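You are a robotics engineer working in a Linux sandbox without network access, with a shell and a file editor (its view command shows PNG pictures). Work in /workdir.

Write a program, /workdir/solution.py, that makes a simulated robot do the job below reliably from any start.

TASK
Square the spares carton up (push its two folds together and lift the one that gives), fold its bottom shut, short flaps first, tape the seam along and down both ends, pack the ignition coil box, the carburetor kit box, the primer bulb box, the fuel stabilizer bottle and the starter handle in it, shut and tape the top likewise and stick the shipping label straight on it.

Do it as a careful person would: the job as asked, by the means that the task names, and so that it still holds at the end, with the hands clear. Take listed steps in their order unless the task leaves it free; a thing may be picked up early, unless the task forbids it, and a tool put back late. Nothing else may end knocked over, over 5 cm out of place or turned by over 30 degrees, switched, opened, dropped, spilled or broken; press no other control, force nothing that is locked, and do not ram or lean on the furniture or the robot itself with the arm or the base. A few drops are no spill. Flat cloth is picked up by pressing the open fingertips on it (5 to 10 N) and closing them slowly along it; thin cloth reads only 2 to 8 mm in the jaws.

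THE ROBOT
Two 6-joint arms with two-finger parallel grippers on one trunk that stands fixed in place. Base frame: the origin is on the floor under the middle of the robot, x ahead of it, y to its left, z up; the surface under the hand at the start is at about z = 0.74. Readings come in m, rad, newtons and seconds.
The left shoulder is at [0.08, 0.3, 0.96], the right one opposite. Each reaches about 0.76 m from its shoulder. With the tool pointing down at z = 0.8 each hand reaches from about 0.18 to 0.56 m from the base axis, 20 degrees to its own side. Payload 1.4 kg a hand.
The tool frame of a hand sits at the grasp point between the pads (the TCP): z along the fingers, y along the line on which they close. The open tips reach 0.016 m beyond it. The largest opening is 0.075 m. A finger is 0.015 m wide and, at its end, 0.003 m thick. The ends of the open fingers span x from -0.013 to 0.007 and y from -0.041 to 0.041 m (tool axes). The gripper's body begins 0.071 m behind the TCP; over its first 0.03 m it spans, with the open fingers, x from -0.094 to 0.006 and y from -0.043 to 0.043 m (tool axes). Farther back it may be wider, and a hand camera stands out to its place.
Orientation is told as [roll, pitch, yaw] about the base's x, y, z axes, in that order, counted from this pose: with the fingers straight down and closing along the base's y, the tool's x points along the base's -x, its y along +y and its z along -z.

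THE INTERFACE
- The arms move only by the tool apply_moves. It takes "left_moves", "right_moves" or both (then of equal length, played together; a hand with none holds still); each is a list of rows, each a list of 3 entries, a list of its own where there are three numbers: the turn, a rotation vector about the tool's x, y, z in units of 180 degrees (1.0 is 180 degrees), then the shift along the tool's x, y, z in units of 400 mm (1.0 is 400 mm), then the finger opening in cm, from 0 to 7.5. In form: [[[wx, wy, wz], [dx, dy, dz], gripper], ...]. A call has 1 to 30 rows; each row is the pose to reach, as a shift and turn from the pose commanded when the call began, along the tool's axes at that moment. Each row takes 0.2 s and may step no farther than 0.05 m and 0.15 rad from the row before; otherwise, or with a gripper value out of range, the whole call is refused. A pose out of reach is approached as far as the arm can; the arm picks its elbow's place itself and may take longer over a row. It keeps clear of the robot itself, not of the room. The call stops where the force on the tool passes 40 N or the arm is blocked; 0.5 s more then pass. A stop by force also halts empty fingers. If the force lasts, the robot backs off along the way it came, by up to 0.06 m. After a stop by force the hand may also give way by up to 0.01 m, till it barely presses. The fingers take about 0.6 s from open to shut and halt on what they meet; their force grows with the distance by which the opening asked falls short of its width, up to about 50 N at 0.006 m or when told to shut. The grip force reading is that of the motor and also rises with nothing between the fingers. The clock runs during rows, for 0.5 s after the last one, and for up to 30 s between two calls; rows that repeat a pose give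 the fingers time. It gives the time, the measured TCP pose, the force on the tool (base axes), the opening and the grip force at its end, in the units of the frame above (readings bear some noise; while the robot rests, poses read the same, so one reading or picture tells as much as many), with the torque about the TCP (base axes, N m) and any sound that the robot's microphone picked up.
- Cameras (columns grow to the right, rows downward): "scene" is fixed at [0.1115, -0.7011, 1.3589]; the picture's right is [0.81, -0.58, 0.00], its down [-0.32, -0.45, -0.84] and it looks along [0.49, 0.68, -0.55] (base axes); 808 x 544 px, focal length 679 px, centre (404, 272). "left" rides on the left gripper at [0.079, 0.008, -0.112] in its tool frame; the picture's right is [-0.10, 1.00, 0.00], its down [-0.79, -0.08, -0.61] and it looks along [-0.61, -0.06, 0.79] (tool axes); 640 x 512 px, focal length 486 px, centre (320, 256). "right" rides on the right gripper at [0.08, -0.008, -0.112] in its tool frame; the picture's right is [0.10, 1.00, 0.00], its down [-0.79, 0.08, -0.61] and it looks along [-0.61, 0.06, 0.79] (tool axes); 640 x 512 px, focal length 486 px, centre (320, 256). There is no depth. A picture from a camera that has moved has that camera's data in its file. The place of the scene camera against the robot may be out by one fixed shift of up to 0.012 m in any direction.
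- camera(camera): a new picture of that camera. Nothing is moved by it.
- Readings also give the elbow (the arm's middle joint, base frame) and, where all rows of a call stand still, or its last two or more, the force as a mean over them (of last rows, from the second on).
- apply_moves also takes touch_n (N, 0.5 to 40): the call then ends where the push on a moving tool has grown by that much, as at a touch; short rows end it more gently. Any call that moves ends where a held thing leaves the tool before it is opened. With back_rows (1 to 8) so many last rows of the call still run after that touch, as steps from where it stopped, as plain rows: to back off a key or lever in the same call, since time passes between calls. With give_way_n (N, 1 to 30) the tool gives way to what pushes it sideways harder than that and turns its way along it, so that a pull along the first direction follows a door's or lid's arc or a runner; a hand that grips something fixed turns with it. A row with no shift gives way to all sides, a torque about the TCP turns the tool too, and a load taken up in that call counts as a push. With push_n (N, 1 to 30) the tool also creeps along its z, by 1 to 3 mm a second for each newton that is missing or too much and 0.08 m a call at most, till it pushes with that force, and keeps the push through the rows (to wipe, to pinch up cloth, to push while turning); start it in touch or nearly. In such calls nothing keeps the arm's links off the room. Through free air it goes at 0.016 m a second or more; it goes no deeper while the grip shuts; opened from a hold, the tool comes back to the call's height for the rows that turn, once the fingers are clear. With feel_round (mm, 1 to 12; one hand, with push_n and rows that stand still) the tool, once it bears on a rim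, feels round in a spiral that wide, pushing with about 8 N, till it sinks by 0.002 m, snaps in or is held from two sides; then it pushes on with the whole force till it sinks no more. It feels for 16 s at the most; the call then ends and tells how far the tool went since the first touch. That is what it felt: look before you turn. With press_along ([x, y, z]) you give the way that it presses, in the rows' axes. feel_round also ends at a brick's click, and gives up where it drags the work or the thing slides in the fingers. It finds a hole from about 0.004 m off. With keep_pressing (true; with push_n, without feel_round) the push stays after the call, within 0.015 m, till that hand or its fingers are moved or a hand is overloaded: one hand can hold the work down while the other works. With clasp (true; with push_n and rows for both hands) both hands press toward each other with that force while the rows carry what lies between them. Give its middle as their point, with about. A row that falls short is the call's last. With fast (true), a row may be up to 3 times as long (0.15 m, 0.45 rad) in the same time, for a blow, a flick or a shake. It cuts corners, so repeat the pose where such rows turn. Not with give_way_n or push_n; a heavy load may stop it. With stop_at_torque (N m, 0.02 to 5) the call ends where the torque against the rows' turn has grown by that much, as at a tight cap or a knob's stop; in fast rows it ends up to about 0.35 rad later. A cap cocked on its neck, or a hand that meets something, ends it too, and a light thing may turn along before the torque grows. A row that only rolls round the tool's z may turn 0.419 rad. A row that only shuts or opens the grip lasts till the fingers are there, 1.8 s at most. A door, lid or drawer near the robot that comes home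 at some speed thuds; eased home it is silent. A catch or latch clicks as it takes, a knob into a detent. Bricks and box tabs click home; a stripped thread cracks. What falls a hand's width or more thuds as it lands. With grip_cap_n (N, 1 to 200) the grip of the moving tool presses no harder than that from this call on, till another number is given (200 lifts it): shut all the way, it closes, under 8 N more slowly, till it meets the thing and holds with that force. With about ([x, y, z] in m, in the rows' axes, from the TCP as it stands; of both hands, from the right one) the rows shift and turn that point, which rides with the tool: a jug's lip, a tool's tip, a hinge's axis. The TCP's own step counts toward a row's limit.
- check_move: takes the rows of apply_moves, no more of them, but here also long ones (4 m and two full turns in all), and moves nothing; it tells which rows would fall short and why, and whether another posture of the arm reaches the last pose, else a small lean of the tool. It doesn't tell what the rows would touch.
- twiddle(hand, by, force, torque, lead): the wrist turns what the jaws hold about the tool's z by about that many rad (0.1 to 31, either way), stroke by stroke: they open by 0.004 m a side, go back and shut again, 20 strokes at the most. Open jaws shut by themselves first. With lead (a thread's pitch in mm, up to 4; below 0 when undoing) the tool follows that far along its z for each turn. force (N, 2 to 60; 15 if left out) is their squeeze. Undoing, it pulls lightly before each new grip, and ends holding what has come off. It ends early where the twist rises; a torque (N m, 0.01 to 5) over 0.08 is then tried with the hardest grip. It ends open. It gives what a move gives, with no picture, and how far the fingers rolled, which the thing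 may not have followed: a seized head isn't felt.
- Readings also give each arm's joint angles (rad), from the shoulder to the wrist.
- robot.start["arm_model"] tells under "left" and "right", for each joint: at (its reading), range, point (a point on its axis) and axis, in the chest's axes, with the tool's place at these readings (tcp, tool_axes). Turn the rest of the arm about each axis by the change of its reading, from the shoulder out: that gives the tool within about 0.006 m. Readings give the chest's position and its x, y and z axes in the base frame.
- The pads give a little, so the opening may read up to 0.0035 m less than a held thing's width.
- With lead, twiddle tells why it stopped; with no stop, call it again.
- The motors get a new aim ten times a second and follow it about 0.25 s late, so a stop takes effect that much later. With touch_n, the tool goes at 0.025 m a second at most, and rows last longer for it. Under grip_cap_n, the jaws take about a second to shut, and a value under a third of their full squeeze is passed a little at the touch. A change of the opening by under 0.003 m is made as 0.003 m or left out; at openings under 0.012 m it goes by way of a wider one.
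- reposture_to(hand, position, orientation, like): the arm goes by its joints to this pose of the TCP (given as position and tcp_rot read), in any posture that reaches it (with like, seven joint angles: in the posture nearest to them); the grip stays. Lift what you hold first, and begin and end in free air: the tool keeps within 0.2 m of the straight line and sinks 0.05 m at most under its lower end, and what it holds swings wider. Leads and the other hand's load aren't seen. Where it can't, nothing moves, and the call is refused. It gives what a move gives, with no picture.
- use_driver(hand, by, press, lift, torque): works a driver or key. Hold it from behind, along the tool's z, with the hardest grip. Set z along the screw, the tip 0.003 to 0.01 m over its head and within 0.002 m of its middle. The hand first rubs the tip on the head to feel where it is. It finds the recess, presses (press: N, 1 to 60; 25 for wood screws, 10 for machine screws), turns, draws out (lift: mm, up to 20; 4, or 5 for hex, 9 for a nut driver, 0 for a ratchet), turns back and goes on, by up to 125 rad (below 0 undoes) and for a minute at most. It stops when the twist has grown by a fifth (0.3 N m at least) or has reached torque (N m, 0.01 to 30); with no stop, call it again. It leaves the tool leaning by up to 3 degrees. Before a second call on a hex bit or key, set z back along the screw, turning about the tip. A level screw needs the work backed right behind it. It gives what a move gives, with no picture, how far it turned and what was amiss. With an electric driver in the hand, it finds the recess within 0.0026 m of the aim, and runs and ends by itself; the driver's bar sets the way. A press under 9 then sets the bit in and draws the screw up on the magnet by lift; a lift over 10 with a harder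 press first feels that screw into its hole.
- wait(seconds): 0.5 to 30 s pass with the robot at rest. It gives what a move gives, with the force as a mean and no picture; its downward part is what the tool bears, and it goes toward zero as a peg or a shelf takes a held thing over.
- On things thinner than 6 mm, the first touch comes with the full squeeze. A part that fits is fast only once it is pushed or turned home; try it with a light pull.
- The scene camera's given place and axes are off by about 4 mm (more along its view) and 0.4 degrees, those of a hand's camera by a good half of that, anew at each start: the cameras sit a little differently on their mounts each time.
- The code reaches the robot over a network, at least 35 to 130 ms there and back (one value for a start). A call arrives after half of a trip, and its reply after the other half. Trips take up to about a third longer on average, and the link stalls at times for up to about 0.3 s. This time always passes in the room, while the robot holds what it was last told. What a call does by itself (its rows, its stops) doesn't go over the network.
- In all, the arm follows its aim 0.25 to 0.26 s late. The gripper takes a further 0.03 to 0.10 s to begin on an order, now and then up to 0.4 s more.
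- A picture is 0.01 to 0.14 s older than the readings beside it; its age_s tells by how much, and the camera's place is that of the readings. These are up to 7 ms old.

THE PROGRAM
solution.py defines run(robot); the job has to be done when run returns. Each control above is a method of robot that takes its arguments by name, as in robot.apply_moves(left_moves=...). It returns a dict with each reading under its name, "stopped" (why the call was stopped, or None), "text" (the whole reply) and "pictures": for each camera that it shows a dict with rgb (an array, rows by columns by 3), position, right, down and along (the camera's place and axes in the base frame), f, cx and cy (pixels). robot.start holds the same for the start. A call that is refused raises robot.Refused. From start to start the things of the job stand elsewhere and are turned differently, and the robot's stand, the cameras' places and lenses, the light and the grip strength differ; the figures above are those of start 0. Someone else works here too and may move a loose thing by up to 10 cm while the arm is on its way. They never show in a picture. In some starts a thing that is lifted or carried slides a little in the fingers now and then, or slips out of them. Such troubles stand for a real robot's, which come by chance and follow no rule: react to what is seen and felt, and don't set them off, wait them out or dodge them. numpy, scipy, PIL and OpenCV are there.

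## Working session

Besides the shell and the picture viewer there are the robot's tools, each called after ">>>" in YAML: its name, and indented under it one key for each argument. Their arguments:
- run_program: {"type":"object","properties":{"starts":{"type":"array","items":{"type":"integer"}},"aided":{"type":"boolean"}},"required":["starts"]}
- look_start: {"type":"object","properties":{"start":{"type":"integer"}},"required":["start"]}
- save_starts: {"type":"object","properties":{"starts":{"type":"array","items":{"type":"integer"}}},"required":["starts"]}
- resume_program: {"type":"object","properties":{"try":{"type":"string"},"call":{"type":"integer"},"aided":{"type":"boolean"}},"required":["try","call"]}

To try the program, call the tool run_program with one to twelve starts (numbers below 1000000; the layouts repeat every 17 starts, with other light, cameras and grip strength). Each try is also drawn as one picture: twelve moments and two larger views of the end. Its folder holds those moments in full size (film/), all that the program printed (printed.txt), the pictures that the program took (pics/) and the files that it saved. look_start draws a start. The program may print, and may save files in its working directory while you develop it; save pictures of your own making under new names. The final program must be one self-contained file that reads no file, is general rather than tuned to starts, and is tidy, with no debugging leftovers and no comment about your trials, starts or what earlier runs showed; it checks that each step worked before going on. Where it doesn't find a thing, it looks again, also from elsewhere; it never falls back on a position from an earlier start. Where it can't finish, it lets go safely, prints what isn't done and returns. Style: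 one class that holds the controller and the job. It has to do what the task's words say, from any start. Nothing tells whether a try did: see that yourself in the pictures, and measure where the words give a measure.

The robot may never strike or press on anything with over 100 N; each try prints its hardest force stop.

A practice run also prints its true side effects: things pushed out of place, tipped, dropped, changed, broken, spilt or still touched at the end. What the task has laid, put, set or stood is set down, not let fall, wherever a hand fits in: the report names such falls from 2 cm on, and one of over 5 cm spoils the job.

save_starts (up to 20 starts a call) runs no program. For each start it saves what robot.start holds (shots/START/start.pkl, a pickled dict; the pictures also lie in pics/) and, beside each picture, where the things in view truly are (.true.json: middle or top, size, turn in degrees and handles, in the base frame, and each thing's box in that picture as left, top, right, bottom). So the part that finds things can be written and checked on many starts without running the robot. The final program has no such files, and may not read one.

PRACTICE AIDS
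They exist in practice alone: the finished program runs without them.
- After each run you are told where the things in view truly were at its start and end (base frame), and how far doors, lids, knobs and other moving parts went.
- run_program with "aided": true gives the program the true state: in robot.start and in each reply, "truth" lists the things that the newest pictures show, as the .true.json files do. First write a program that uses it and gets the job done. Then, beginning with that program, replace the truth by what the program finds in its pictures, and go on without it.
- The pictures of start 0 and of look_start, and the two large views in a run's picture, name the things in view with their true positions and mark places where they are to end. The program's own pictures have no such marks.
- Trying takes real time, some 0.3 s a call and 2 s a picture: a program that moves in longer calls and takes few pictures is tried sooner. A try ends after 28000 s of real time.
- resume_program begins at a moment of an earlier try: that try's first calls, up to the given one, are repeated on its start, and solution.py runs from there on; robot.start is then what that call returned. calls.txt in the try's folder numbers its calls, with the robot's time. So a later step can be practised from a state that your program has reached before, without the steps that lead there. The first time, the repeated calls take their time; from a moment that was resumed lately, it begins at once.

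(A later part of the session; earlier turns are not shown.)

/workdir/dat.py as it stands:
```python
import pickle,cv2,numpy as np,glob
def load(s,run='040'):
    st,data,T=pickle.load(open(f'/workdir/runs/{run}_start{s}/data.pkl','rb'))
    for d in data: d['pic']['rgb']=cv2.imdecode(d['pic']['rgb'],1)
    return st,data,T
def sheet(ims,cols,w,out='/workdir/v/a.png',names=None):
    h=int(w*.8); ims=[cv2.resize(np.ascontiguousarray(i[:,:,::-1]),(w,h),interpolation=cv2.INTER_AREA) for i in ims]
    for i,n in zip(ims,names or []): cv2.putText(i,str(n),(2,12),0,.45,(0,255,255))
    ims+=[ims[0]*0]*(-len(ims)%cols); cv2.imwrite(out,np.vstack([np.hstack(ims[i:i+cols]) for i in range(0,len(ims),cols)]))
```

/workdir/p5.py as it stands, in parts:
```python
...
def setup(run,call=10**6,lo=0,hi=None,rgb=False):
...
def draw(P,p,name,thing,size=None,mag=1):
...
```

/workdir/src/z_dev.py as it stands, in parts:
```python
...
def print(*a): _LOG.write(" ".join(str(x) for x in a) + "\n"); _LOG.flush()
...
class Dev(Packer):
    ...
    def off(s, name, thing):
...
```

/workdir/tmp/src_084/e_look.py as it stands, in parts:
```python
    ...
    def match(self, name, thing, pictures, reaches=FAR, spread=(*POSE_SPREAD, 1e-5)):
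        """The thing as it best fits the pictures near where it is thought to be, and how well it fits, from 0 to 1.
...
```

```bash
cd /workdir && cat src/e_look.py
```

```text
    # ------------------------------------------------------------ seeing

    def photo(self, source, held=True):
        """Takes a picture; the arms are left out of it, and so is what they hold unless held is False."""
        shot = self.robot.camera(camera=source)["pictures"][source]
        picture = SimpleNamespace(source=source, focal=shot["f"], centre=vec(shot["cx"], shot["cy"]), told=camera_pose(shot))
        if source in HANDS:
            arm, (eye, axes) = self.arm[source], picture.told
            R = axes @ arm.mount[1].T
            q = inverse(arm, eye - R @ arm.mount[0], R)[0]
            picture.q = q[0] + FLEX * (own_weight(arm, q) + self.load_torques(source, q, self.hand[source].push))[0]
        self.place_cameras([picture])
        cover = []
        for h, hand in self.hand.items():
            carried = np.r_[hand_balls(SIDE[h], 100 * self.reading[h + "_width"]), hand.held[:None if held else 0]]
            centres, radii = arm_balls(self.arm[h], self.posture(h), carried)
            cover += list(centres[0][:, None] + (radii + (0.006 if h == source else 0.015))[:, None, None] * unit(CUBE))
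        hidden = shadow(picture, cover)
        hidden[410:] |= source in HANDS
        picture.image = develop(shot["rgb"], hidden)
        if self.tints:
            balance(picture, self.tints[source])
        self.keep(picture, shot, cover)  #D
        return picture

    def photos(self, **options):
        return [self.photo(source, **options) for source in ("scene", *HANDS)]

    def place_cameras(self, pictures):
        """Gives pictures the places from which they were truly taken."""
        for picture in pictures:
            if picture.source == "scene":
                picture.eye, picture.axes = picture.told[0] + self.scene_error[:3], picture.told[1] @ turn(self.scene_error[3:])
        for h, arm in self.arm.items():
            own = [picture for picture in pictures if picture.source == h]
            if own:
                p, R, _, _ = forward(arm, np.array([picture.q for picture in own]) + arm.error[:6])
                eyes = p + arm.error[6:9] + R @ (arm.mount[0] + arm.error[9:12])
                for picture, eye, axes in zip(own, eyes, R @ arm.mount[1] @ turn(arm.error[12:])):
                    picture.eye, picture.axes = eye, axes

    def view(self, h, target, distance, unlike=(), facing=ZERO):
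        """Takes a hand, with its fingers shut, to look at a spot, and gives its picture in a list (empty if it can't).

        The arm's posture is as little like those of the pictures given as can be, or else near the present one.
        Where the spot is on a face, facing is its normal."""
        arm, hand, boxes = self.arm[h], self.hand[h], self.obstacles()
        backs = np.array([level(bearing) * cos(angle) + UP * sin(angle) for bearing in range(0, 360, 15) for angle in range(30, 79, 12)])
        R = np.array([frame(-back, np.cross(back, UP)) for back in backs])[:, None] @ about(UP, np.arange(0, 360, 20))
        R = R.reshape(-1, 3, 3) @ (arm.mount[1] @ about(X, 11)).T
        eyes = np.repeat(target + distance * backs, 18, 0)
        p = eyes - R @ arm.mount[0]
        q, others = self.solve(h, p, R)[0], [picture.q for picture in unlike if picture.source == h]
        costs = -0.5 * np.min([norm((q - other) * vec(1.5, 1, 1, 1, 1, 0.6)) for other in others], 0) if others else 0
        costs = costs + 0.08 * np.abs(q - hand.q).sum(1) + 2 * np.maximum(0.1 - SIDE[h] * (p - target)[:, 1], 0)
        costs = costs + 2 * blocked(eyes, eyes + 0.6 * (target - eyes), self.obstacles("unknown"), 1) - 2 * np.repeat(backs @ facing, 18)
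        for _ in range(3):
            k, worth = self.best(h, [(p, R, boxes, (), self.balls(OTHER[h]))], costs, 0)
            if k is None:
                break
            if self.route(h, q[k], 0) is not None:
                self.travel(h, p[k], R[k], 0)
                return [self.photo(h)]
            costs = costs + 9 * (norm(q - q[k]) < 0.6)
        print("   no view", h, target)  #D
        return []

    def match(self, name, thing, pictures, reaches=FAR, spread=(*POSE_SPREAD, 1e-5)):
        """The thing as it best fits the pictures near where it is thought to be, and how well it fits, from 0 to 1.

        The spread tells how far off its x, y, turn and height may be."""
        def changed(values):
            new = shifted(thing, values)
            if name != "carton":
                return altered(new, origin=new.origin + values[3] * UP)
            return altered(standing(new, skew=new.skew + values[3]), flaps=new.flaps + values[4:].reshape(2, 4))

        if name == "carton":
            loose = [1e-3 if end in thing.taped else 12 if (2 * end - 1) * thing.axes[2, 2] > 0.5 else 1 for end in (BOTTOM, TOP)]
            spread = (*POSE_SPREAD, 1 if thing.taped else 8, *np.repeat(loose, 4))
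        spread = np.array(spread)
        values, share, seen = fit(lambda trial: parts_of(name, changed(trial)), 0 * spread, spread, pictures, reaches,
                                  self.obstacles(name, "unknown"))
        return altered(changed(values), seen=seen), share * min(1, seen / 30)

    def seek(self, name, thing, pictures, reach):
        """The likeliest poses of a thing within reach of where it was."""
        face = thing.axes @ SHAPES[name][0][1] if name == "leaflet" else np.eye(3)
        bearings = np.arange(-60, 61, 10) if name == "carton" and reach < 0.5 else np.arange(0, 360, 10)
        changes = search(parts_of(name, thing), thing.origin, face, pictures, self.obstacles(name, "unknown")[1:], reach, bearings, self.random)
        return [shifted(thing, change) for change in changes]

    def find(self, name, guesses, pictures, reach=0.2):
        """The best match to one of the guesses, or, where none is good, to what lies within reach of them."""
        def likeliest():
            """A match that is tried later has to be clearly better."""
            return reduce(lambda old, new: new if new[1] > old[1] + 0.02 else old, found)

        found = [self.match(name, guess, pictures) for guess in guesses if reach < 0.5]
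        for guess in guesses:
            if not found or likeliest()[1] < (0.6 if name == "carton" else 0.7):
                found += [self.match(name, pose, pictures, (0.08, 0.05) * (name == "leaflet") + FAR)
                          for pose in self.seek(name, guess, pictures, reach)]
        found += [self.match(name, twin, pictures) for twin in twins(name, likeliest()[0])]
        self.judge(name, found)  #D
        return likeliest()

    def calibrate(self, pictures, reaches):
        """Fits the errors of the arms and cameras to the pictures of the things that are known; tells how well they fit."""
        things = {name: thing for name, thing in self.things.items() if name in LOOKS} | {"carton": self.carton}

        def build(values):
            self.arm["left"].error, self.arm["right"].error, self.scene_error = np.split(values[:36], [15, 30])
            self.place_cameras(pictures)
            return [part for (name, thing), change in zip(things.items(), values[36:].reshape(-1, 3))
                    for part in parts_of(name, shifted(thing, change))]

        now = np.r_[self.arm["left"].error, self.arm["right"].error, self.scene_error, np.zeros(3 * len(things))]
        spread = np.r_[ARM_SPREAD, ARM_SPREAD, SCENE_SPREAD, np.tile(POSE_SPREAD, len(things))]
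        values, share, _ = fit(build, now, spread, pictures, reaches, FURNITURE)
        self.things.update({name: shifted(thing, change) for (name, thing), change in zip(things.items(), values[36:].reshape(-1, 3))})
        self.carton = self.things.pop("carton")
        for h in HANDS:
            self.hand[h].q = self.posture(h)
        print("   calibrated", len(pictures), round(share, 2))  #D
        return share

    def slot_depth(self, carton, pictures):
        """How much darker the flat carton is where the slots between the flaps of its upper layer should be."""
        middle, along, _, half = walls(carton)
        spots = middle[3] - along[3] * half[3] + np.outer(np.r_[0.056:0.115:0.006, -0.056:-0.115:-0.006], carton.axes[:, 2])
        spots = spots[:, None] + np.outer(np.linspace(-0.012, 0.012, 17), along[0])
        values = np.concatenate([sample(picture.image, project(picture, spots)[0]) for picture in pictures])
        light = values[values[..., 3].min(1) == 255, :, 2]
        return np.sum(np.median(light, 1) - light.min(1))

    def learn_tints(self, pictures):
        """Takes each camera's tint from the table round the flat carton."""
        spots = (self.carton.origin + self.random.uniform(-0.27, 0.27, (3000, 3))) * vec(1, 1, 0) + TABLE * UP
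        spots = spots[np.abs(box_distance(spots, panels(self.carton)).min(1) - 0.04) < 0.025]
        self.tints = {source: table_tint([picture for picture in pictures if picture.source == source], spots)
                      for source in ("scene", *HANDS)}
        for picture in pictures:
            balance(picture, self.tints[picture.source])

    def find_flat_carton(self, pictures):
        """Finds the flat carton and, from it, roughly the errors of the arms and cameras; adds to the pictures."""
        self.carton = self.seek("carton", flat_carton(0.3, 0, 0), pictures, 0.7)[0]
        for h in HANDS:
            for _ in range(3):
                pictures += self.view(h, self.carton.origin, 0.48, pictures)
            self.park(h)
        self.calibrate(pictures, (0.05, 0.04) + FAR)
        self.carton = max((shifted(self.carton, (0, 0, a)) for a in (0, 180)), key=lambda c: self.slot_depth(c, pictures))
        if self.calibrate(pictures, FAR) < 0.65:
            raise RuntimeError("the flat carton wasn't seen well")
        self.learn_tints(pictures)

    def find_table(self, pictures):
        """Fits the table's top, from the leaflet that stands near its back edge."""
        leaflet = self.things["leaflet"]
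        guess = altered(leaflet, origin=leaflet.origin - 0.195 * leaflet.axes[:, 1])

        def top(change):
            return [(shifted(guess, change).origin, shifted(guess, change).axes, vec(0.6, 0.345, 0.0005))]

        change, share, seen = fit(lambda trial: [(top(trial), "bare")], ZERO, vec(0.04, 0.04, 8), pictures,
                           (0.12, 0.08, 0.05, 0.03, 0.02), self.obstacles()[1:])
        print("   table", change, round(share, 2), seen)  #D
        self.table = top(change)[0]

    def survey(self):
        """Finds all things, and from them the errors of the arms and cameras. The hands stay high till all is known."""
        self.things, self.carton, self.tints = {"unknown": make_thing(ZERO, np.eye(3))}, None, {}
        for h in HANDS:
            self.park(h)
        pictures = [self.photo("scene")]
        for bearings, reaches in (((25, -10, -45), (0.3, 0.55)), ((60, 100, 135), (0.3, 0.5)), ((80, 45, 5, -30), (0.42, 0.65))):
            for h in HANDS:
                for bearing, reach in product(bearings, reaches):
                    pictures += self.view(h, COLUMN * vec(1, SIDE[h], 1) + reach * level(SIDE[h] * bearing) + TABLE * UP, 0.52)
                self.park(h)
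            if self.carton is None:
                self.find_flat_carton(pictures)
            for least in (0.5, 0.38):
                for name in [name for name in ON_TABLE if name not in self.things]:
                    thing, share = self.find(name, [make_thing(vec(0.3, 0, TABLE), np.eye(3))], pictures, 0.7)
                    if share > least:
                        self.things[name] = thing
                self.calibrate(pictures, FAR)
            missing = [name for name in ON_TABLE if name not in self.things]
            if not missing:
                break
        else:
            raise RuntimeError("not found: " + ", ".join(missing))
        del self.things["unknown"]
        self.find_table(pictures)
        for h, names in (("left", list(SPARES)[:3]), ("right", ("tape gun", "label feeder"))):
            for distance in (0.26, 0.33, 0.26, 0.33):
                pictures += self.view(h, self.carton.origin, distance, pictures)
            for name in names:
                pictures += self.view(h, self.things[name].origin, 0.26, pictures)
            self.park(h)
        self.calibrate(pictures, NEAR)
        if self.match("carton", self.carton, pictures, ())[1] < 0.7:
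            raise RuntimeError("the carton has moved while it was being looked at")

    def see_carton(self):
        """Looks where the carton is and in which of the states that it may be in, and at what lies round it; gives the pictures."""
        pictures = []
        for tips in ((), (), (90, 180, 270)):
            for h in HANDS:
                if not self.hand[h].load:
                    pictures += self.view(h, self.carton.origin, 0.44, pictures)
            pictures.append(self.photo("scene"))
            tipped = [standing(self.carton, axes=self.carton.axes @ about(X, tip)) for tip in tips if self.carton.skew > 75]
            carton, share = self.find("carton", [self.carton, *self.maybe, *tipped], pictures)
            if share > 0.55:
                self.carton, self.maybe = carton, []
                break
        else:
            raise RuntimeError("the carton isn't seen as it should be")
        for name, thing in self.things.items():
            there, share = self.match(name, thing, pictures, ())
            if there.seen > 25 and share < 0.25 and not self.packed(name):
                there, share = self.find(name, [thing], pictures)
                self.things[name] = there if share > 0.5 else thing
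        return pictures

    def check_carton(self):
        """Makes sure, just before it is touched, that the carton is still where it was."""
        pictures = self.photos()
        if self.match("carton", self.carton, pictures, NEAR)[1] < 0.4:
            carton, share = self.find("carton", [self.carton], pictures)
            if share > 0.5 and np.ptp([walls(carton)[0], walls(self.carton)[0]], axis=0).max() > 0.012:
                self.carton = carton
                raise RuntimeError("the carton has been moved")

    def see(self, name, h):
        """Looks where a thing is on the table and on which of its sides it lies, from as many places as it takes."""
        old, pictures = self.things[name], []
        ways = [old.axes] + [about(axis, angle) for axis, angle in ((X, 0), (X, -90), (Y, -90))] * (name in SPARES)
        guesses = [lying(name, old.origin, axes) for axes in ways]
        for distance, count, reach, least in ((0.3, 1, 0.2, 0.7), (0.42, 4, 0.2, 0.65), (0.3, 4, 0.2, 0.45), (0.5, 4, 0.7, 0.5)):
            target = old.origin if distance > 0.3 or not pictures or share < 0.35 else thing.origin
            pictures += self.view(h, vec(*target[:2], TABLE), distance, pictures) + [self.photo("scene")]
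            thing, share = self.find(name, guesses[:count], pictures, reach)
            if share > least and self.on_table(thing.origin) > -0.02:
                self.things[name] = thing
                return thing
        raise RuntimeError(f"the {name} isn't to be seen")

    def approach(self, h, name, grasp, grip):
        """Takes a hand to a pose that is given in a thing's axes, and makes sure from there where the thing lies."""
        old = self.things[name]
        self.travel(h, *gripping(old, grasp), grip)
        pictures = [self.photo(h)]
        (thing, share), *others = [self.match(name, pose, pictures, spread=(0.008, 0.008, 8, 0.006)) for pose in [old] + twins(name, old)]
        print("   approach", name[:7], self.off(name, old), "->", self.off(name, thing), "dz %.0f" % (1e3 * (thing.origin[2] - TABLE)), round(share, 2), thing.seen, [round(o[1], 2) for o in others])  #D
        if share > max([0.6] + [other - 0.15 for _, other in others]) and apart(thing, old) < 0.015:
            self.things[name] = thing
        elif apart(self.see(name, h), old) < 0.015:
            self.travel(h, *gripping(self.things[name], grasp), grip)
        else:
            raise RuntimeError(f"the {name} wasn't where it had been")

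    def see_held(self, h):
        """Looks how far a spare sits off its planned place between the fingers."""
        name, (place, axes) = self.hand[h].load, self.hand[h].grasp

        def grasp(change):
            return place + axes @ vec(change[0], 0, change[1]), axes @ about(Y, change[2])

        if name in SPARES:
            change, share, _ = fit(lambda trial: parts_of(name, self.held_thing(h, grasp(trial))), ZERO, vec(0.008, 0.005, 6),
                                   [self.photo(h, held=False)], NEAR, FURNITURE)
            print("   held", name[:7], f"#{self.n}", change, round(share, 2))  #D
            if share > 0.8:
                self.hold(h, name, grasp(0.7 * change[0] * X))
```

```bash
cd /workdir && awk '/MARK folding the top.s long/{f=1} f' runs/084_start39/log.txt | grep -v "sweep\| pt \| run " | head -70 | cut -c1-220
```

```text
MARK folding the top's long flaps call 682 t 1070.4 cpu 100
   approach tape gu 8 61 mm 121.7 deg -> 11 56 mm 123.5 deg dz 3 0.24 104 []
   find tape gu #688 12 51 mm 115.0 deg 0.71 135
Trouble: the tape gun wasn't where it had been
    at approach:1313 < take:1334 < roll_tape:1975 < tape:1942 < attempt:2256 #688
== trouble #689 at [ 0.435 -0.015  0.79 ] x -38.0 z [-0. -0.  1.] skew 90 bot [? 89 90 ?] top [51 87 52 87]
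   find carton #697 -18 -4 -0 mm -2.0 deg sk 90/90 0.89 253
   approach tape gu 12 51 mm 115.0 deg -> 15 52 mm 114.4 deg dz 2 0.27 99 []
   find tape gu #703 11 53 mm 116.2 deg 0.74 129
  STOP 709 ['stopped in row 2 (right hand): the force on the tool passed its limit at 43 N (the readings are from after the stop); the commanded pose is now the measured one']
Trouble: stopped in row 2 (right hand): the force on the tool passed its limit at 43 N (the readings are from after the stop); the commanded pose is now the measured one
    at move:846 < take:1338 < roll_tape:1975 < tape:1942 < attempt:2256 #709
== trouble #710 at [ 0.435 -0.015  0.79 ] x -37.9 z [-0.  0.  1.] skew 90 bot [90 89 90 89] top [51 87 52 87]
   find carton #718 -17 -6 -0 mm -1.9 deg sk 90/90 0.89 241
   approach tape gu 11 53 mm 116.2 deg -> 13 52 mm 117.3 deg dz 3 0.27 104 []
   find tape gu #724 14 49 mm 109.5 deg 0.71 133
   grip tape gu 0.0 41.7
Trouble: the tape gun wasn't gripped as it should be
    at take:1348 < roll_tape:1975 < tape:1942 < attempt:2256 #735
== trouble #736 at [ 0.435 -0.015  0.79 ] x -37.9 z [-0.  0.  1.] skew 90 bot [90 89 90 ?] top [51 87 52 87]
   find carton #744 -17 -7 -0 mm -1.7 deg sk 90/90 0.91 255
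   find tape gu #747 14 49 mm 113.0 deg 0.71 134
   approach tape gu 14 49 mm 113.0 deg -> 16 49 mm 109.5 deg dz 2 0.3 92 []
   find tape gu #753 13 52 mm 116.9 deg 0.79 100
   grip tape gu 0.0 40.9
Trouble: the tape gun wasn't gripped as it should be
    at take:1348 < roll_tape:1975 < tape:1942 < attempt:2256 #764
== trouble #765 at [ 0.435 -0.015  0.79 ] x -37.9 z [-0.  0.  1.] skew 90 bot [90 89 90 89] top [51 87 52 87]
   find carton #773 -17 -5 -0 mm -2.1 deg sk 89/90 0.90 254
   find tape gu #776 12 50 mm 109.4 deg 0.77 124
   approach tape gu 12 50 mm 109.4 deg -> 14 51 mm 110.0 deg dz 2 0.28 100 []
   find tape gu #782 -23 -5 mm 1.0 deg 0.77 151 | -23 -5 mm 1.0 deg 0.77 151
Trouble: the tape gun wasn't where it had been
    at approach:1313 < take:1334 < roll_tape:1975 < tape:1942 < attempt:2256 #782
== trouble #783 at [ 0.435 -0.015  0.79 ] x -37.9 z [ 0. -0.  1.] skew 90 bot [90 ? 90 89] top [51 87 52 87]
   find carton #791 -16 -5 -0 mm -1.1 deg sk 90/90 0.88 287
   approach tape gu -23 -5 mm 1.0 deg -> -21 -5 mm -0.4 deg dz 3 0.81 122 []
   grip tape gu 0.0219 57.7
== held #809 at [ 0.435 -0.015  0.79 ] x -37.9 z [-0.  0.  1.] skew 90 bot [90 89 ? ?] top [90 90 90 90]
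  TEXT 815 ['heard: rip']
== touch #817 at [ 0.435 -0.015  0.79 ] x -37.9 z [-0.  0.  1.] skew 90 bot [90 89 ? ?] top [90 90 90 90]
  TEXT 818 ['heard: rip']
  TEXT 822 ['heard: rip']
  TEXT 824 ['heard: rip']
  TEXT 825 ['heard: rip']
  TEXT 826 ['heard: rip']
== half #827 at [ 0.435 -0.015  0.79 ] x -37.9 z [-0.  0.  1.] skew 90 bot [90 89 ? ?] top [90 90 90 90]
  TEXT 831 ['heard: rip, rip']
  TEXT 832 ['heard: rip']
  TEXT 833 ['heard: rip']
  TEXT 839 ['heard: rip']
  TEXT 840 ['heard: rip']
  TEXT 841 ['heard: rip']
  TEXT 842 ['heard: snap, rip, snap']
   find carton #864 -19 -4 -0 mm -1.2 deg sk 90/90 0.88 236 | -19 -4 -0 mm -1.1 deg sk 91/90 0.74 250
   tape #868 [ 0.44   nan  0.24  0.21  0.66  0.65  0.65  0.6   0.62  0.64  0.65  0.65  0.65 -0.19 -0.16]
Trouble: the tape has a gap, or doesn't hold the flaps down
    at tape:1950 < attempt:2256 #868
== trouble #869 at [ 0.435 -0.016  0.79 ] x -37.9 z [0. 0. 1.] skew 90 bot [90 89 ? 89] top [90 90 90 90]
   find carton #877 -17 -4 -0 mm -1.1 deg sk 90/90 0.85 257
   approach tape gu -23 -4 mm -0.4 deg -> -21 -5 mm -0.6 deg dz 4 0.79 123 []
   grip tape gu 0.0219 57.8
== held #895 at [ 0.44  -0.019  0.79 ] x -37.8 z [-0.  0.  1.] skew 90 bot [90 ? ? ?] top [90 ? 90 90]
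  TEXT 901 ['heard: rip']
== touch #903 at [ 0.44 -0.02  0.79] x -38.0 z [-0.  0.  1.] skew 90 bot [90 ? ? ?] top [90 ? 90 90]
  TEXT 904 ['heard: rip']
  TEXT 909 ['heard: rip']
  TEXT 911 ['heard: rip']
  TEXT 912 ['heard: rip']
  TEXT 913 ['heard: rip']
```

```bash
cd /workdir && cat src/c_see.py; sed -n 46,100p src/b_things.py; grep -n "def twins" -A14 src/b_things.py; grep -n "find tape" runs/084_start39/log.txt | head -4
```

```text
# ---------------------------------------------------------------- pictures

# A tint is log(red / green) + i log(blue / green). Colours: the hue, seen from the table's tint, and the
# strengths between which a pixel comes to count.
TABLE_TINT, GREY_TINT = -0.05 - 0.08j, 0.08 + 0.09j
COLOURS = {"blue": (130, 0.1, 0.4), "green": (-150, 0.12, 0.4), "red": (0, 0.25, 0.6), "orange": (-47, 0.5, 0.75),
           "card": (-41, 0.03, 0.36)}
EDGE = np.r_[np.linspace(0.04, 0.16, 10), 0, -np.linspace(0.16, 0.04, 10)]

# How far off the arms, the scene camera and a thing's pose may be, and how far from a model edges are sought.
ARM_SPREAD, SCENE_SPREAD = np.repeat([0.02, 0.02, 0.01, 0.002, 0.004], 3), np.repeat([0.007, 0.006], 3)
POSE_SPREAD = vec(0.03, 0.03, 15)
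NEAR = (0.012, 0.007, 0.004, 0.004)
FAR = (0.03, 0.02) + NEAR


def ramp(value, low, high):
    return np.clip((value - low) / (high - low), 0, 1)


def camera_pose(shot):
    axes = np.array([shot["right"], shot["down"], shot["along"]]).T
    return np.array(shot["position"]), Rotation.from_matrix(axes).as_matrix()


def project(picture, points):
    """The pixels (..., 2) of points (..., 3), and their depths."""
    local = (points - picture.eye) @ picture.axes
    return picture.centre + picture.focal * local[..., :2] / np.maximum(local[..., 2:], 0.01), local[..., 2]


def blocked(eye, points, boxes, reach=np.inf):
    """Whether the rays from the eye through the points meet a box within reach (1 is as far as the point)."""
    centre, axes, half = (np.array(part) for part in zip(*boxes))
    start = np.einsum("...bi,bij->...bj", eye[..., None, :] - centre, axes)
    rays = np.einsum("ni,bij->nbj", points - eye, axes) + 1e-12
    a, b = (-half - start) / rays, (half - start) / rays
    near, far = np.minimum(a, b).max(2), np.maximum(a, b).min(2)
    return ((near < far) & (far > 0) & (near < reach)).any(1)


def shadow(picture, hulls):
    """The pixels that convex bodies cover, each given by its corners."""
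    cover = np.zeros((2 * picture.centre[::-1]).astype(int), np.uint8)
    for corners in hulls:
        pixels, depth = project(picture, corners)
        if depth.min() > 0.01:
            cv2.fillConvexPoly(cover, cv2.convexHull(np.clip(pixels, -9000, 9000).astype(np.int32)), 1)
    return cover


def develop(rgb, cover):
    """A picture's four layers: two of tint as against a usual table's, light, and whether it is uncovered."""
    logs = np.log(cv2.GaussianBlur(rgb.astype(np.float32), (0, 0), 0.9) + 8)
    red, blue = logs[..., 0] - logs[..., 1], logs[..., 2] - logs[..., 1]
    red = np.where(logs[..., 0] > np.log(255), np.maximum(red, -0.7 * blue), red)
    layers = [red - TABLE_TINT.real, blue - TABLE_TINT.imag, logs.mean(2) - 4.4, 2 - 4 * cover.astype(np.float32)]
    return np.clip(128.5 + 80 * np.dstack(layers), 0, 255).astype(np.uint8)


def balance(picture, table):
    """Makes a developed picture's tint and light count from those of the table."""
    red, blue, light, free = (picture.image.transpose(2, 0, 1) - np.float32(128)) / 80
    unclipped = ramp(light, 1.135, 1.1)
    red, blue = (red - table.real) * unclipped, (blue - table.imag) * unclipped
    bare = (np.exp(-(red ** 2 + blue ** 2) / 0.002) * unclipped * (free > 0) * (light > -0.2))[::8, ::8] + 1e-6
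    lit = bare * light[::8, ::8]
    local = (cv2.GaussianBlur(lit, (0, 0), 3) + 0.01 * lit.sum() / bare.sum()) / (cv2.GaussianBlur(bare, (0, 0), 3) + 0.01)
    picture.image[..., :3] = np.clip(128.5 + 80 * np.dstack([red, blue, light - cv2.resize(local, light.shape[::-1])]), 0, 255)


def table_tint(pictures, spots):
    """The most common tint near the usual that developed pictures show at these spots of the table."""
    shown = [tones(picture, project(picture, spots[None, ~blocked(picture.eye, spots, FURNITURE[1:], 1)])[0])
             for picture in pictures]
    tints = np.concatenate([[0]] + [tint[(np.abs(tint) < 0.2) & (light < 1.08)] for _, tint, light in shown])
    table = np.median(tints.real) + 1j * np.median(tints.imag)
    for _ in range(6):
        table = np.average(tints, weights=np.exp(-np.abs(tints - table) ** 2 / 0.002))
    return complex(table)


def sample(image, pixels):
    """An image's values at pixels (n, m, 2); 0 outside it."""
    return cv2.remap(image, np.clip(pixels, -9, 9999).astype(np.float32) - 0.5, None, cv2.INTER_LINEAR)


def tones(picture, pixels):
    """Which of the pixels (n, m, 2) can be seen, and the tint and light of those."""
    values = sample(picture.image, pixels)
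    seen = values[..., 3] == 255
    red, blue, light, _ = (values[seen].T - np.float32(128)) / 80
    return seen, red + 1j * blue, light


def likeness(picture, pixels, colours):
    """How much the pixels (n, m, 2) look like one of these colours, from 0 to 1; nan where they can't be seen."""
    (seen, tint, light), values, maps = tones(picture, pixels), np.full(pixels.shape[:2], np.nan, np.float32), []
    pale = ramp(np.abs(tint - 0.8 * GREY_TINT), 0.28, 0.18)
    grey = ramp((tint * np.conj(GREY_TINT)).real / abs(GREY_TINT) ** 2, 0.2, 0.8)
    for colour in colours.split():
        if colour in COLOURS:
            hue, low, high = COLOURS[colour]
            maps.append(ramp(np.abs(tint), low, high) * ramp(np.abs(wrap(np.angle(tint, deg=True) - hue)), 36, 20))
        elif colour == "table":
            maps.append(ramp(np.abs(tint), 0.11, 0.06) * ramp(light, -0.9, -0.5))
        elif colour == "bare":
            maps.append(ramp(np.abs(tint), 0.065, 0.03) * ramp(light, -0.9, -0.5))
        else:
            maps.append(pale * {"grey": grey, "white": ramp(light, 0.06, 0.26), "dark": grey * ramp(light, -0.2, -0.55)}[colour])
    values[seen] = np.max(maps, 0)
    return values


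def tape_depth(pictures, spot, normal, across, others):
    """How much less blue a spot of the seam is than the card beside it, in the picture that shows it best, or nan."""
    aside = np.array([-0.012, -0.006, 0.006, 0.012, -0.048, -0.042, -0.036, 0.036, 0.042, 0.048])
    for picture in sorted(pictures, key=lambda p: -p.focal * (p.eye - spot) @ normal / norm(p.eye - spot) ** 2):
        seen, tint, _ = tones(picture, project(picture, spot + aside[None, :, None] * across)[0])
        if (seen[0, :4].all() and seen.sum() >= 7 and unit(picture.eye - spot) @ normal > 0.3
                and not blocked(picture.eye, spot[None], others, 1)[0]):
            return np.median(tint[4:].imag) - np.median(tint[:4].imag)
    return np.nan


def box_points(boxes, which, places):
    centre, axes, half = (np.array(part)[which] for part in zip(*boxes))
    return centre + np.einsum("nij,nj->ni", axes, places * half)


def outline(picture, boxes, others):
    """Points on the outline of boxes that the others don't hide.

    For each: the box, the place in it (-1 to 1 each way), the pixel and the outward normal."""
    which, places, ways = [], [], []
    for i, (centre, axes, half) in enumerate(boxes):
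        eye, step = (picture.eye - centre) @ axes, 9 * max(norm(picture.eye - centre), 0.2) / picture.focal
        for a, b, c in product(range(3), (-1, 1), (-1, 1)):
            count = int(2 * half[a] / step + 0.5)
            if count and (b * eye[a - 1] > half[a - 1]) != (c * eye[a - 2] > half[a - 2]):
                edge = np.zeros((count, 3))
                edge[:, a], edge[:, a - 1], edge[:, a - 2] = (2 * np.arange(count) + 1) / count - 1, b, c
                which, places, ways = which + [i] * count, places + list(edge), ways + [axes[:, a]] * count
    which, places, ways = np.array(which, int), np.reshape(places, (-1, 3)), np.reshape(ways, (-1, 3))
    points = box_points(boxes, which, places)
    pixels, depth = project(picture, points)
    out = unit(np.cross(ways, points - picture.eye))
    out *= (np.sign((out * (points - box_points(boxes, which, 0))).sum(1)) * depth / picture.focal)[:, None]
    keep = (depth > 0.04) & (np.abs(pixels - picture.centre) < picture.centre - 4).all(1)
    for beyond, among, reach in ((0.3, boxes, np.inf), (5, boxes, np.inf), (0, others, 0.98)):
        keep[keep] = ~blocked(picture.eye, (points + beyond * out)[keep], among, reach)
    return which[keep], places[keep], pixels[keep], unit(out[keep] @ picture.axes[:, :2])


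def find_edges(picture, colours, pixels, normals, reach):
    """How far along the normals the colours end (nan where they don't), and which points can be seen at all."""
    steps = np.arange(-reach - 5, reach + 5.1, 0.5)
    profiles = likeness(picture, pixels[:, None] + normals[:, None] * steps[:, None], colours)
    drop = np.lib.stride_tricks.sliding_window_view(profiles, len(EDGE), 1) @ EDGE
    best = np.nan_to_num(drop - 0.25 * np.abs(steps[10:-10]) / reach, nan=-1).argmax(1)
    return np.where(drop[np.arange(len(best)), best] > 0.35, steps[10:-10][best], np.nan), ~np.isnan(drop[:, 2 * reach])


def fit(build, guess, spread, pictures, reaches, others, expected=0):
    """Fits a model to the edges in pictures. build(values) gives its parts and may move the cameras.

    Gives the values, the share of the outline in sight that lies on an edge, and that outline's length in points."""
    values = np.array(guess, float)
    for reach in (*reaches, None):
        matches, good, seen = [], 0, 0
        for (k, (boxes, colours)), picture in product(enumerate(build(values)), pictures):
            which, places, pixels, normals = outline(picture, boxes, others)
            if len(which):
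                scale = picture.focal / max(norm(boxes[0][0] - picture.eye), 0.15)
                far = max(3, round((reach or 0.006) * scale))
                offsets, visible = find_edges(picture, colours, pixels, normals, far)
                ok = ~np.isnan(offsets)
                good, seen = good + (visible & (np.abs(offsets) < max(2, 0.003 * scale))).sum(), seen + visible.sum()
                targets = (pixels * normals).sum(1) + offsets
                matches.append((k, picture, which[ok], places[ok], normals[ok], targets[ok], np.full(ok.sum(), far / 4)))
        if reach is None or not matches:
            return values, good / max(seen, 1), seen

        def misses(trial):
            parts = build(trial)
            return np.concatenate([(project(picture, box_points(parts[k][0], which, places))[0] * normals).sum(1) - targets
                                   for k, picture, which, places, normals, targets, _ in matches])

        miss, scales = misses(values), np.concatenate([match[-1] for match in matches])
        slopes = np.stack([misses(values + 1e-3 * step) - miss for step in np.diag(spread)], 1) * 1e3
        change = np.zeros(len(values))
        for _ in range(8):
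            weighted = slopes.T / (1 + ((miss + slopes @ change) / scales) ** 2) / np.maximum(2 * scales, 3) ** 2
            change = -np.linalg.solve(weighted @ slopes + np.eye(len(values)), weighted @ miss + (values - expected) / spread)
        values = values + change * spread


def search(parts, middle, face, pictures, others, reach, bearings, random):
    """The likeliest changes (x, y, turn about the middle) that bring parts to where the pictures show them.

    face: axes whose third is the way in which the thing chiefly shows. What the other boxes cover doesn't count."""
    marks, free = [], [1 - shadow(picture, [c + (CUBE * (half + 0.004)) @ R.T for c, R, half in others]) for picture in pictures]
    for boxes, colours in parts[::-1]:
        boxes = moved(boxes, -vec(*middle[:2], TABLE), np.eye(3))
        inside = box_points(boxes, np.arange(100) % len(boxes), random.uniform(-0.9, 0.9, (100, 3)))
        local = inside @ face
        width = 0.012 + 0.04 * np.ptp(local, axis=0).max()
        ring = random.uniform(local.min(0) - 2 * width * (1 - UP), local.max(0) + 2 * width * (1 - UP), (1500, 3)) @ face.T
        ring = ring[np.abs(box_distance(ring, boxes).min(1) - width) < width / 2][:50]
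        marks += [(inside, colours, 1), (ring, colours, -0.5)]
    marks += [(inside, colours.split()[0], 1), (ring, "table", face[2, 2] ** 2)]
    cell = 0.55 * width
    count, rim = int(reach / cell), int(max(norm(points[:, :2]).max() for points, _, _ in marks) / cell) + 1
    grid = cell * np.moveaxis(np.mgrid[-count - rim:count + rim + 1, -count - rim:count + rim + 1], 0, -1)

    @cache
    def evidence(colours, height):
        """The sums over the pictures of likeness and of sight, each to be multiplied by the normal of the face seen."""
        world, total = np.dstack([middle[:2] + grid, np.full(grid.shape[:2], TABLE + 1.5 * cell * height)]), 0
        for picture, mask in zip(pictures, free):
            view, pixels = (picture.eye - world) / (picture.eye[2] - TABLE), project(picture, world)[0]
            like = likeness(picture, pixels, colours) - 0.3
            sight = ~np.isnan(like) * sample(mask, pixels) / np.maximum(norm(view), 0.5) ** 3
            total = total + np.float32(view) * np.float32([np.nan_to_num(like) * sight, sight])[..., None]
        return total

    size, found = 2 * count + 1, []
    scores = np.zeros((len(bearings), size, size), np.float32)
    for score, axes in zip(scores, about(UP, bearings)):
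        for points, colours, weight in marks:
            cells = np.round(points @ axes.T / vec(cell, cell, 1.5 * cell)).astype(int) + [rim, rim, 0]
            layers = {k: evidence(colours, k) @ np.float32(axes @ face[:, 2]) for k in set(cells[:, 2])}
            layers = {k: like / (np.abs(sight) + 0.5) for k, (like, sight) in layers.items()}
            score += weight / len(points) * sum(layers[k][i:i + size, j:j + size] for i, j, k in cells)
        score[(middle[:2] + grid[rim:-rim, rim:-rim]) @ (axes @ face)[:2, 2] > 0.01] = -9
    for _ in range(6):
        k, i, j = np.unravel_index(scores.argmax(), scores.shape)
        found.append(np.r_[grid[i + rim, j + rim], bearings[k]])
        scores[np.abs(wrap(bearings - bearings[k])) < 45, max(i - 5, 0):i + 6, max(j - 5, 0):j + 6] = -9
    return found
          "starter handle": make_spare((0.044, 0.078, 0.02), (0, 0.029, 0.036), (0.01, 0.01), 0.026)}
WARES = SPARES | {"tape gun": SimpleNamespace(width=0.023, squeeze=200, weight=4.5, middle=vec(0.022, -0.006, 0.028), balls=GUN_BALLS)}

# The label's feeder has its front toward -y, and the label juts out over it. A label that is held droops by so many degrees.
LABEL, LABEL_END, PEEL = vec(0.076, 0.114, 0), vec(0, -0.083, 0.075), vec(0, -0.072, 0.054)
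FEEDER_EDGE, LABEL_ASIDE, DROOP = vec(0, -0.06, 0.074), 0.028, 14
LABEL_BOX = (LABEL_END + LABEL[1] / 2 * Y, np.eye(3), LABEL / 2 + 0.0002 * UP)
SHAPES = {name: [(spare.size[2] / 2 * UP, np.eye(3), spare.size / 2)] for name, spare in SPARES.items()}
SHAPES["starter handle"] = [(vec(-0.012, 0, 0.01), np.eye(3), vec(0.01, 0.039, 0.01)),
                            (vec(0.01, 0, 0.01), np.eye(3), vec(0.012, 0.0105, 0.008))]
SHAPES["tape gun"] = GUN_BOXES
SHAPES["label feeder"] = [(0.0375 * UP, np.eye(3), vec(0.06, 0.059, 0.0375)), LABEL_BOX]
SHAPES["label"] = [LABEL_BOX]
SHAPES["leaflet"] = [(vec(0, -0.048, 0.133), about(X, 70), vec(0.21, 0.141, 0.003)),
                     (vec(0, 0.03, 0.09), np.eye(3), vec(0.15, 0.065, 0.09))]
SHAPES["unknown"] = [(vec(0.3, 0, 0.8), np.eye(3), vec(0.8, 0.9, 0.05)), (vec(0.7, 0, 0.8), np.eye(3), vec(0.36, 0.9, 0.2))]


def disc(centre, radius, half_height):
    return [(centre, about(UP, a), vec(radius * cos(11), radius * sin(15), half_height)) for a in range(0, 180, 30)]


# What the things look like: their parts, each with its colours. The first colour tells the thing from the others.
LOOKS = {name: [([(*SHAPES[name][0][:2], SHAPES[name][0][2] - 0.0006)], key + " grey white")]
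         for name, key in zip(SPARES, ("green", "red", "blue", "orange card", "dark"))}
LOOKS["fuel stabilizer bottle"] = [([(vec(-0.01, 0, 0.013), np.eye(3), vec(0.0335, 0.0215, 0.0105)),
                                     (vec(0.0335, 0, 0.013), np.eye(3), vec(0.0095, 0.0087, 0.008))], "red grey white"),
                                   ([(vec(-0.01, 0, 0.025), np.eye(3), vec(0.0245, 0.0137, 0.001))], "white")]
LOOKS["starter handle"] = [([(vec(-0.012, 0, 0.0115), np.eye(3), vec(0.0085, 0.0365, 0.005))]
                            + [(vec(0.008, s * 0.005, 0.011), about(UP, -s * 17), vec(0.012, 0.005, 0.005)) for s in (-1, 1)], "dark")]
LOOKS["leaflet"] = [(SHAPES["leaflet"][:1], "white card")]
LOOKS["label feeder"] = [([(vec(0, 0.003, 0.0365), np.eye(3), vec(0.0575, 0.053, 0.036)), LABEL_BOX], "dark grey white"),
                         ([LABEL_BOX], "white")]
LOOKS["tape gun"] = [([(HANDLE, np.eye(3), vec(0.065, 0.01, 0.015))], "red"), (disc(ROLL, 0.053, 0.024), "card red orange")]
LOOKS["label"] = [([LABEL_BOX], "white")]
ON_TABLE = ["tape gun", "label feeder", "leaflet", *list(SPARES)[::-1]]


def make_thing(origin, axes):
    return SimpleNamespace(origin=origin, axes=axes)


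def make_carton(origin, axes, skew=90.0):
    """A carton: x along it, z to its top, the front wall at +y. Flaps: bottom and top of front, right, back, left."""
    return SimpleNamespace(origin=origin, axes=axes, skew=skew, flaps=np.zeros((2, 4)), taped=())


def altered(thing, **changes):
    return SimpleNamespace(**{**vars(thing), **changes})


def shifted(thing, change):
    """The thing, shifted by x, y and turned about the upright by so many degrees."""
    return altered(thing, origin=thing.origin + vec(*change[:2], 0), axes=about(UP, change[2]) @ thing.axes)

171:def twins(name, thing):
172-    """The poses in which a spare looks much as in this one."""
173-    flipped = altered(thing, origin=thing.origin + thing.axes @ (-0.024 * X * (name == "starter handle")))
174-    return [shifted(thing, (0, 0, 90)), shifted(flipped, (0, 0, 180))] * bool(name in SPARES and thing.axes[2, 2] > 0.5)
175-
176-
177-def apart(a, b):
178-    """How far two poses of a small thing differ."""
179-    return norm(a.origin - b.origin) + 0.04 * norm(rotvec_of(a.axes.T @ b.axes))
180-
181-
182-def gripping(thing, grasp):
183-    """The tool's pose for a grasp, which is its place and axes in the thing's own."""
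184-    return thing.origin + thing.axes @ grasp[0], thing.axes @ grasp[1]
185-
3:   find tape gu #45 -17 -6 mm 0.9 deg 0.61 493 | -17 -6 mm 0.9 deg 0.61 494
207:   find tape gu #421 -22 -10 mm -0.2 deg 0.33 29 | 9 57 mm -8.8 deg 0.31 54
220:   find tape gu #457 9 63 mm 126.4 deg 0.47 25 | -23 -2 mm -0.7 deg 0.46 37
233:   find tape gu #492 -23 -2 mm -0.8 deg 0.49 37 | 8 64 mm 126.2 deg 0.47 28
```

```bash
cd /workdir && cat > p36.py <<'EOF'
from p5 import *
P,pics=setup('084_start39',689,lo=683,hi=688,rgb=True)
g=P.things['tape gun']; print(P.off('tape gun',g))
ims=[draw(P,p,'tape gun',g) for p in pics]; ims=[i for i in ims if i is not None]
for p in pics: print(p.n,p.source,P.match('tape gun',g,[p],())[1])
cv2.imwrite('v/a.png',np.hstack([cv2.resize(i,(int(i.shape[1]*400/i.shape[0]),400)) for i in ims])[:,:,::-1])
EOF
python3 p36.py; for d in runs/084_*; do awk -v d=$d '/find carton/{c=1;next} /^   find /&&c{print substr(d,15),$0;next} {c=0}' $d/log.txt; done | cut -c1-110 | head -70
```

```text
12 51 mm 115.0 deg
685 right 0.1518987341772152
687 right 0.71900826446281
688 scene 0.30000000000000004
32    find ignitio #212 -7 0 mm -2.8 deg 0.79 47 | -7 0 mm -2.0 deg 0.76 46
32    find ignitio #215 -5 1 mm -0.4 deg 0.93 75 | -5 1 mm -0.4 deg 0.93 75
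32    find leaflet #660 4 6 mm 0.3 deg 0.49 84 | 14 16 mm 1.1 deg 0.49 82
32    find leaflet #696 11 11 mm 0.1 deg 0.49 77 | 12 11 mm -0.0 deg 0.49 78
32    find leaflet #747 -1 -2 mm 0.2 deg 0.49 80 | -1 -2 mm 0.2 deg 0.48 81
32    find ignitio #750 -2 2 mm -0.5 deg 1.00 65 | -2 2 mm -0.5 deg 1.00 65
32    find leaflet #780 2 3 mm 0.3 deg 0.52 93 | 10 10 mm 0.2 deg 0.47 98
32    find tape gu #978 -79 -152 mm 180.0 deg 0.80 82 | -1 10 mm 0.7 deg 0.73 158
33    find label f #798 6 10 mm 0.2 deg 0.43 139 | 6 9 mm -0.1 deg 0.43 136
35    find leaflet #215 8 10 mm -0.7 deg 0.36 99 | 44 -2 mm -3.3 deg 0.35 82
35    find ignitio #320 -1 -1 mm -1.6 deg 0.80 30 | -1 -1 mm -1.0 deg 0.77 30
35    find fuel st #390 6 30 mm -177.1 deg 0.63 23 | 7 12 mm 9.9 deg 0.60 27
36    find leaflet #217 -2 -52 mm 0.4 deg 0.28 145 | 1 -12 mm -2.6 deg 0.26 138
37    find label f #833 -5 2 mm -0.1 deg 0.47 110 | -5 2 mm -0.1 deg 0.47 110
38    find leaflet #202 46 -1 mm 2.3 deg 0.36 112 | 44 -0 mm 2.2 deg 0.34 112
38    find leaflet #273 14 0 mm 1.3 deg 0.36 133 | 13 -1 mm 1.0 deg 0.35 135
38    find leaflet #323 9 -36 mm 0.6 deg 0.24 143 | 10 -40 mm 0.8 deg 0.23 144
38    find leaflet #344 11 -2 mm -0.6 deg 0.45 124 | 11 -2 mm -0.6 deg 0.45 125
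38    find tape gu #411 -0 -9 mm -1.0 deg 0.55 111 | -0 -9 mm -1.0 deg 0.55 111
38    find leaflet #429 85 -150 mm -35.3 deg 0.28 127 | 22 -16 mm 12.5 deg 0.24 154
38    find leaflet #455 19 -6 mm 3.0 deg 0.27 81 | 16 -1 mm 1.9 deg 0.26 80
38    find fuel st #509 6 4 mm -1.0 deg 0.92 37 | 22 13 mm 179.4 deg 0.71 38
38    find leaflet #717 11 -0 mm -0.3 deg 0.52 122 | 11 3 mm -0.4 deg 0.51 122
38    find leaflet #757 -116 5 mm 34.2 deg 0.30 103 | 23 -10 mm 2.2 deg 0.24 110
38    find tape gu #857 -1 -8 mm -1.0 deg 0.57 106 | -1 -9 mm -1.0 deg 0.57 106
39    find primer  #149 -19 -9 mm 5.6 deg 0.94 53 | -18 -9 mm 0.1 deg 0.92 53
39    find ignitio #149 -21 -12 mm -0.2 deg 0.79 52 | -21 -12 mm -0.2 deg 0.79 52
39    find tape gu #421 -22 -10 mm -0.2 deg 0.33 29 | 9 57 mm -8.8 deg 0.31 54
39    find tape gu #457 9 63 mm 126.4 deg 0.47 25 | -23 -2 mm -0.7 deg 0.46 37
39    find tape gu #492 -23 -2 mm -0.8 deg 0.49 37 | 8 64 mm 126.2 deg 0.47 28
39    find tape gu #608 12 65 mm 121.6 deg 0.69 32 | -21 0 mm 0.1 deg 0.57 53
39    find tape gu #628 -25 1 mm -0.1 deg 0.56 86 | 8 61 mm 121.7 deg 0.55 71
39    find tape gu #648 54 108 mm 105.9 deg 0.21 68 | 10 65 mm 123.2 deg 0.18 57
39    find tape gu #747 14 49 mm 113.0 deg 0.71 134
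39    find tape gu #776 12 50 mm 109.4 deg 0.77 124
42    find tape gu #160 24 185 mm 109.1 deg 0.25 57 | -16 3 mm -0.7 deg 0.13 26
42    find tape gu #247 27 192 mm -130.1 deg 0.14 73 | -30 182 mm 71.0 deg 0.13 19
42    find tape gu #299 96 192 mm 108.4 deg 0.24 34 | 36 197 mm -147.6 deg 0.18 38
42    find tape gu #320 -11 -2 mm 0.4 deg 0.51 86 | -11 0 mm 0.4 deg 0.45 86
42    find tape gu #405 -33 188 mm 70.4 deg 0.10 29 | -50 173 mm -163.0 deg 0.10 41
42    find tape gu #454 3 13 mm -1.6 deg 0.23 44 | 49 125 mm 88.9 deg 0.15 46
42    find tape gu #521 96 195 mm 108.6 deg 0.23 23 | -13 2 mm 3.9 deg 0.13 30
42    find tape gu #572 22 39 mm 82.1 deg 0.25 36 | -9 86 mm 159.9 deg 0.24 37
42    find tape gu #613 1 123 mm 128.1 deg 0.13 19 | -17 7 mm -1.8 deg 0.10 28
42    find tape gu #651 95 196 mm 109.3 deg 0.19 37 | -52 192 mm -179.5 deg 0.12 33
42    find tape gu #693 -22 184 mm -121.2 deg 0.12 49 | -15 2 mm -0.1 deg 0.10 28
42    find tape gu #706 43 190 mm -150.5 deg 0.10 39 | -31 174 mm 177.5 deg 0.08 48
42    find tape gu #727 -16 6 mm -3.8 deg 0.40 45 | -13 87 mm 159.1 deg 0.26 65
42    find tape gu #801 -21 10 mm 0.5 deg 0.43 83 | -21 13 mm 0.7 deg 0.43 84
42    find tape gu #814 -21 16 mm 2.6 deg 0.27 51 | -41 104 mm -136.5 deg 0.17 59
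42    find tape gu #884 -48 96 mm -149.2 deg 0.34 67 | -19 24 mm 0.5 deg 0.33 82
42    find tape gu #902 -26 198 mm -150.9 deg 0.13 67 | -42 139 mm -171.0 deg 0.09 43
42    find tape gu #947 29 125 mm 139.8 deg 0.15 33 | -15 2 mm -0.4 deg 0.14 36
45    find fuel st #407 -5 3 mm -1.0 deg 1.00 33 | -25 5 mm 178.8 deg 0.84 32
45    find label f #870 3 5 mm -0.4 deg 0.45 119 | -122 155 mm -116.1 deg 0.10 115
48    find leaflet #218 -4 21 mm 4.0 deg 0.37 120 | -6 23 mm 3.6 deg 0.36 120
48    find tape gu #236 -20 12 mm 1.0 deg 0.58 33 | -19 8 mm -0.1 deg 0.53 32
48    find tape gu #288 -13 10 mm 1.3 deg 0.74 65
48    find tape gu #359 22 -155 mm -174.0 deg 0.58 48 | -17 12 mm 1.5 deg 0.54 91
48    find leaflet #404 19 9 mm 5.6 deg 0.29 73 | 15 -31 mm 13.4 deg 0.28 64
48    find tape gu #404 -15 15 mm 1.2 deg 0.72 54 | 6 82 mm 124.7 deg 0.52 56
48    find starter #645 -14 5 mm 2.2 deg 0.97 29 | -37 2 mm -177.5 deg 0.50 34
48    find tape gu #825 -17 19 mm 0.7 deg 0.65 60 | -17 18 mm 0.5 deg 0.65 60
48    find label f #887 -5 8 mm 1.5 deg 0.39 89 | 1 9 mm -177.7 deg 0.33 95
```

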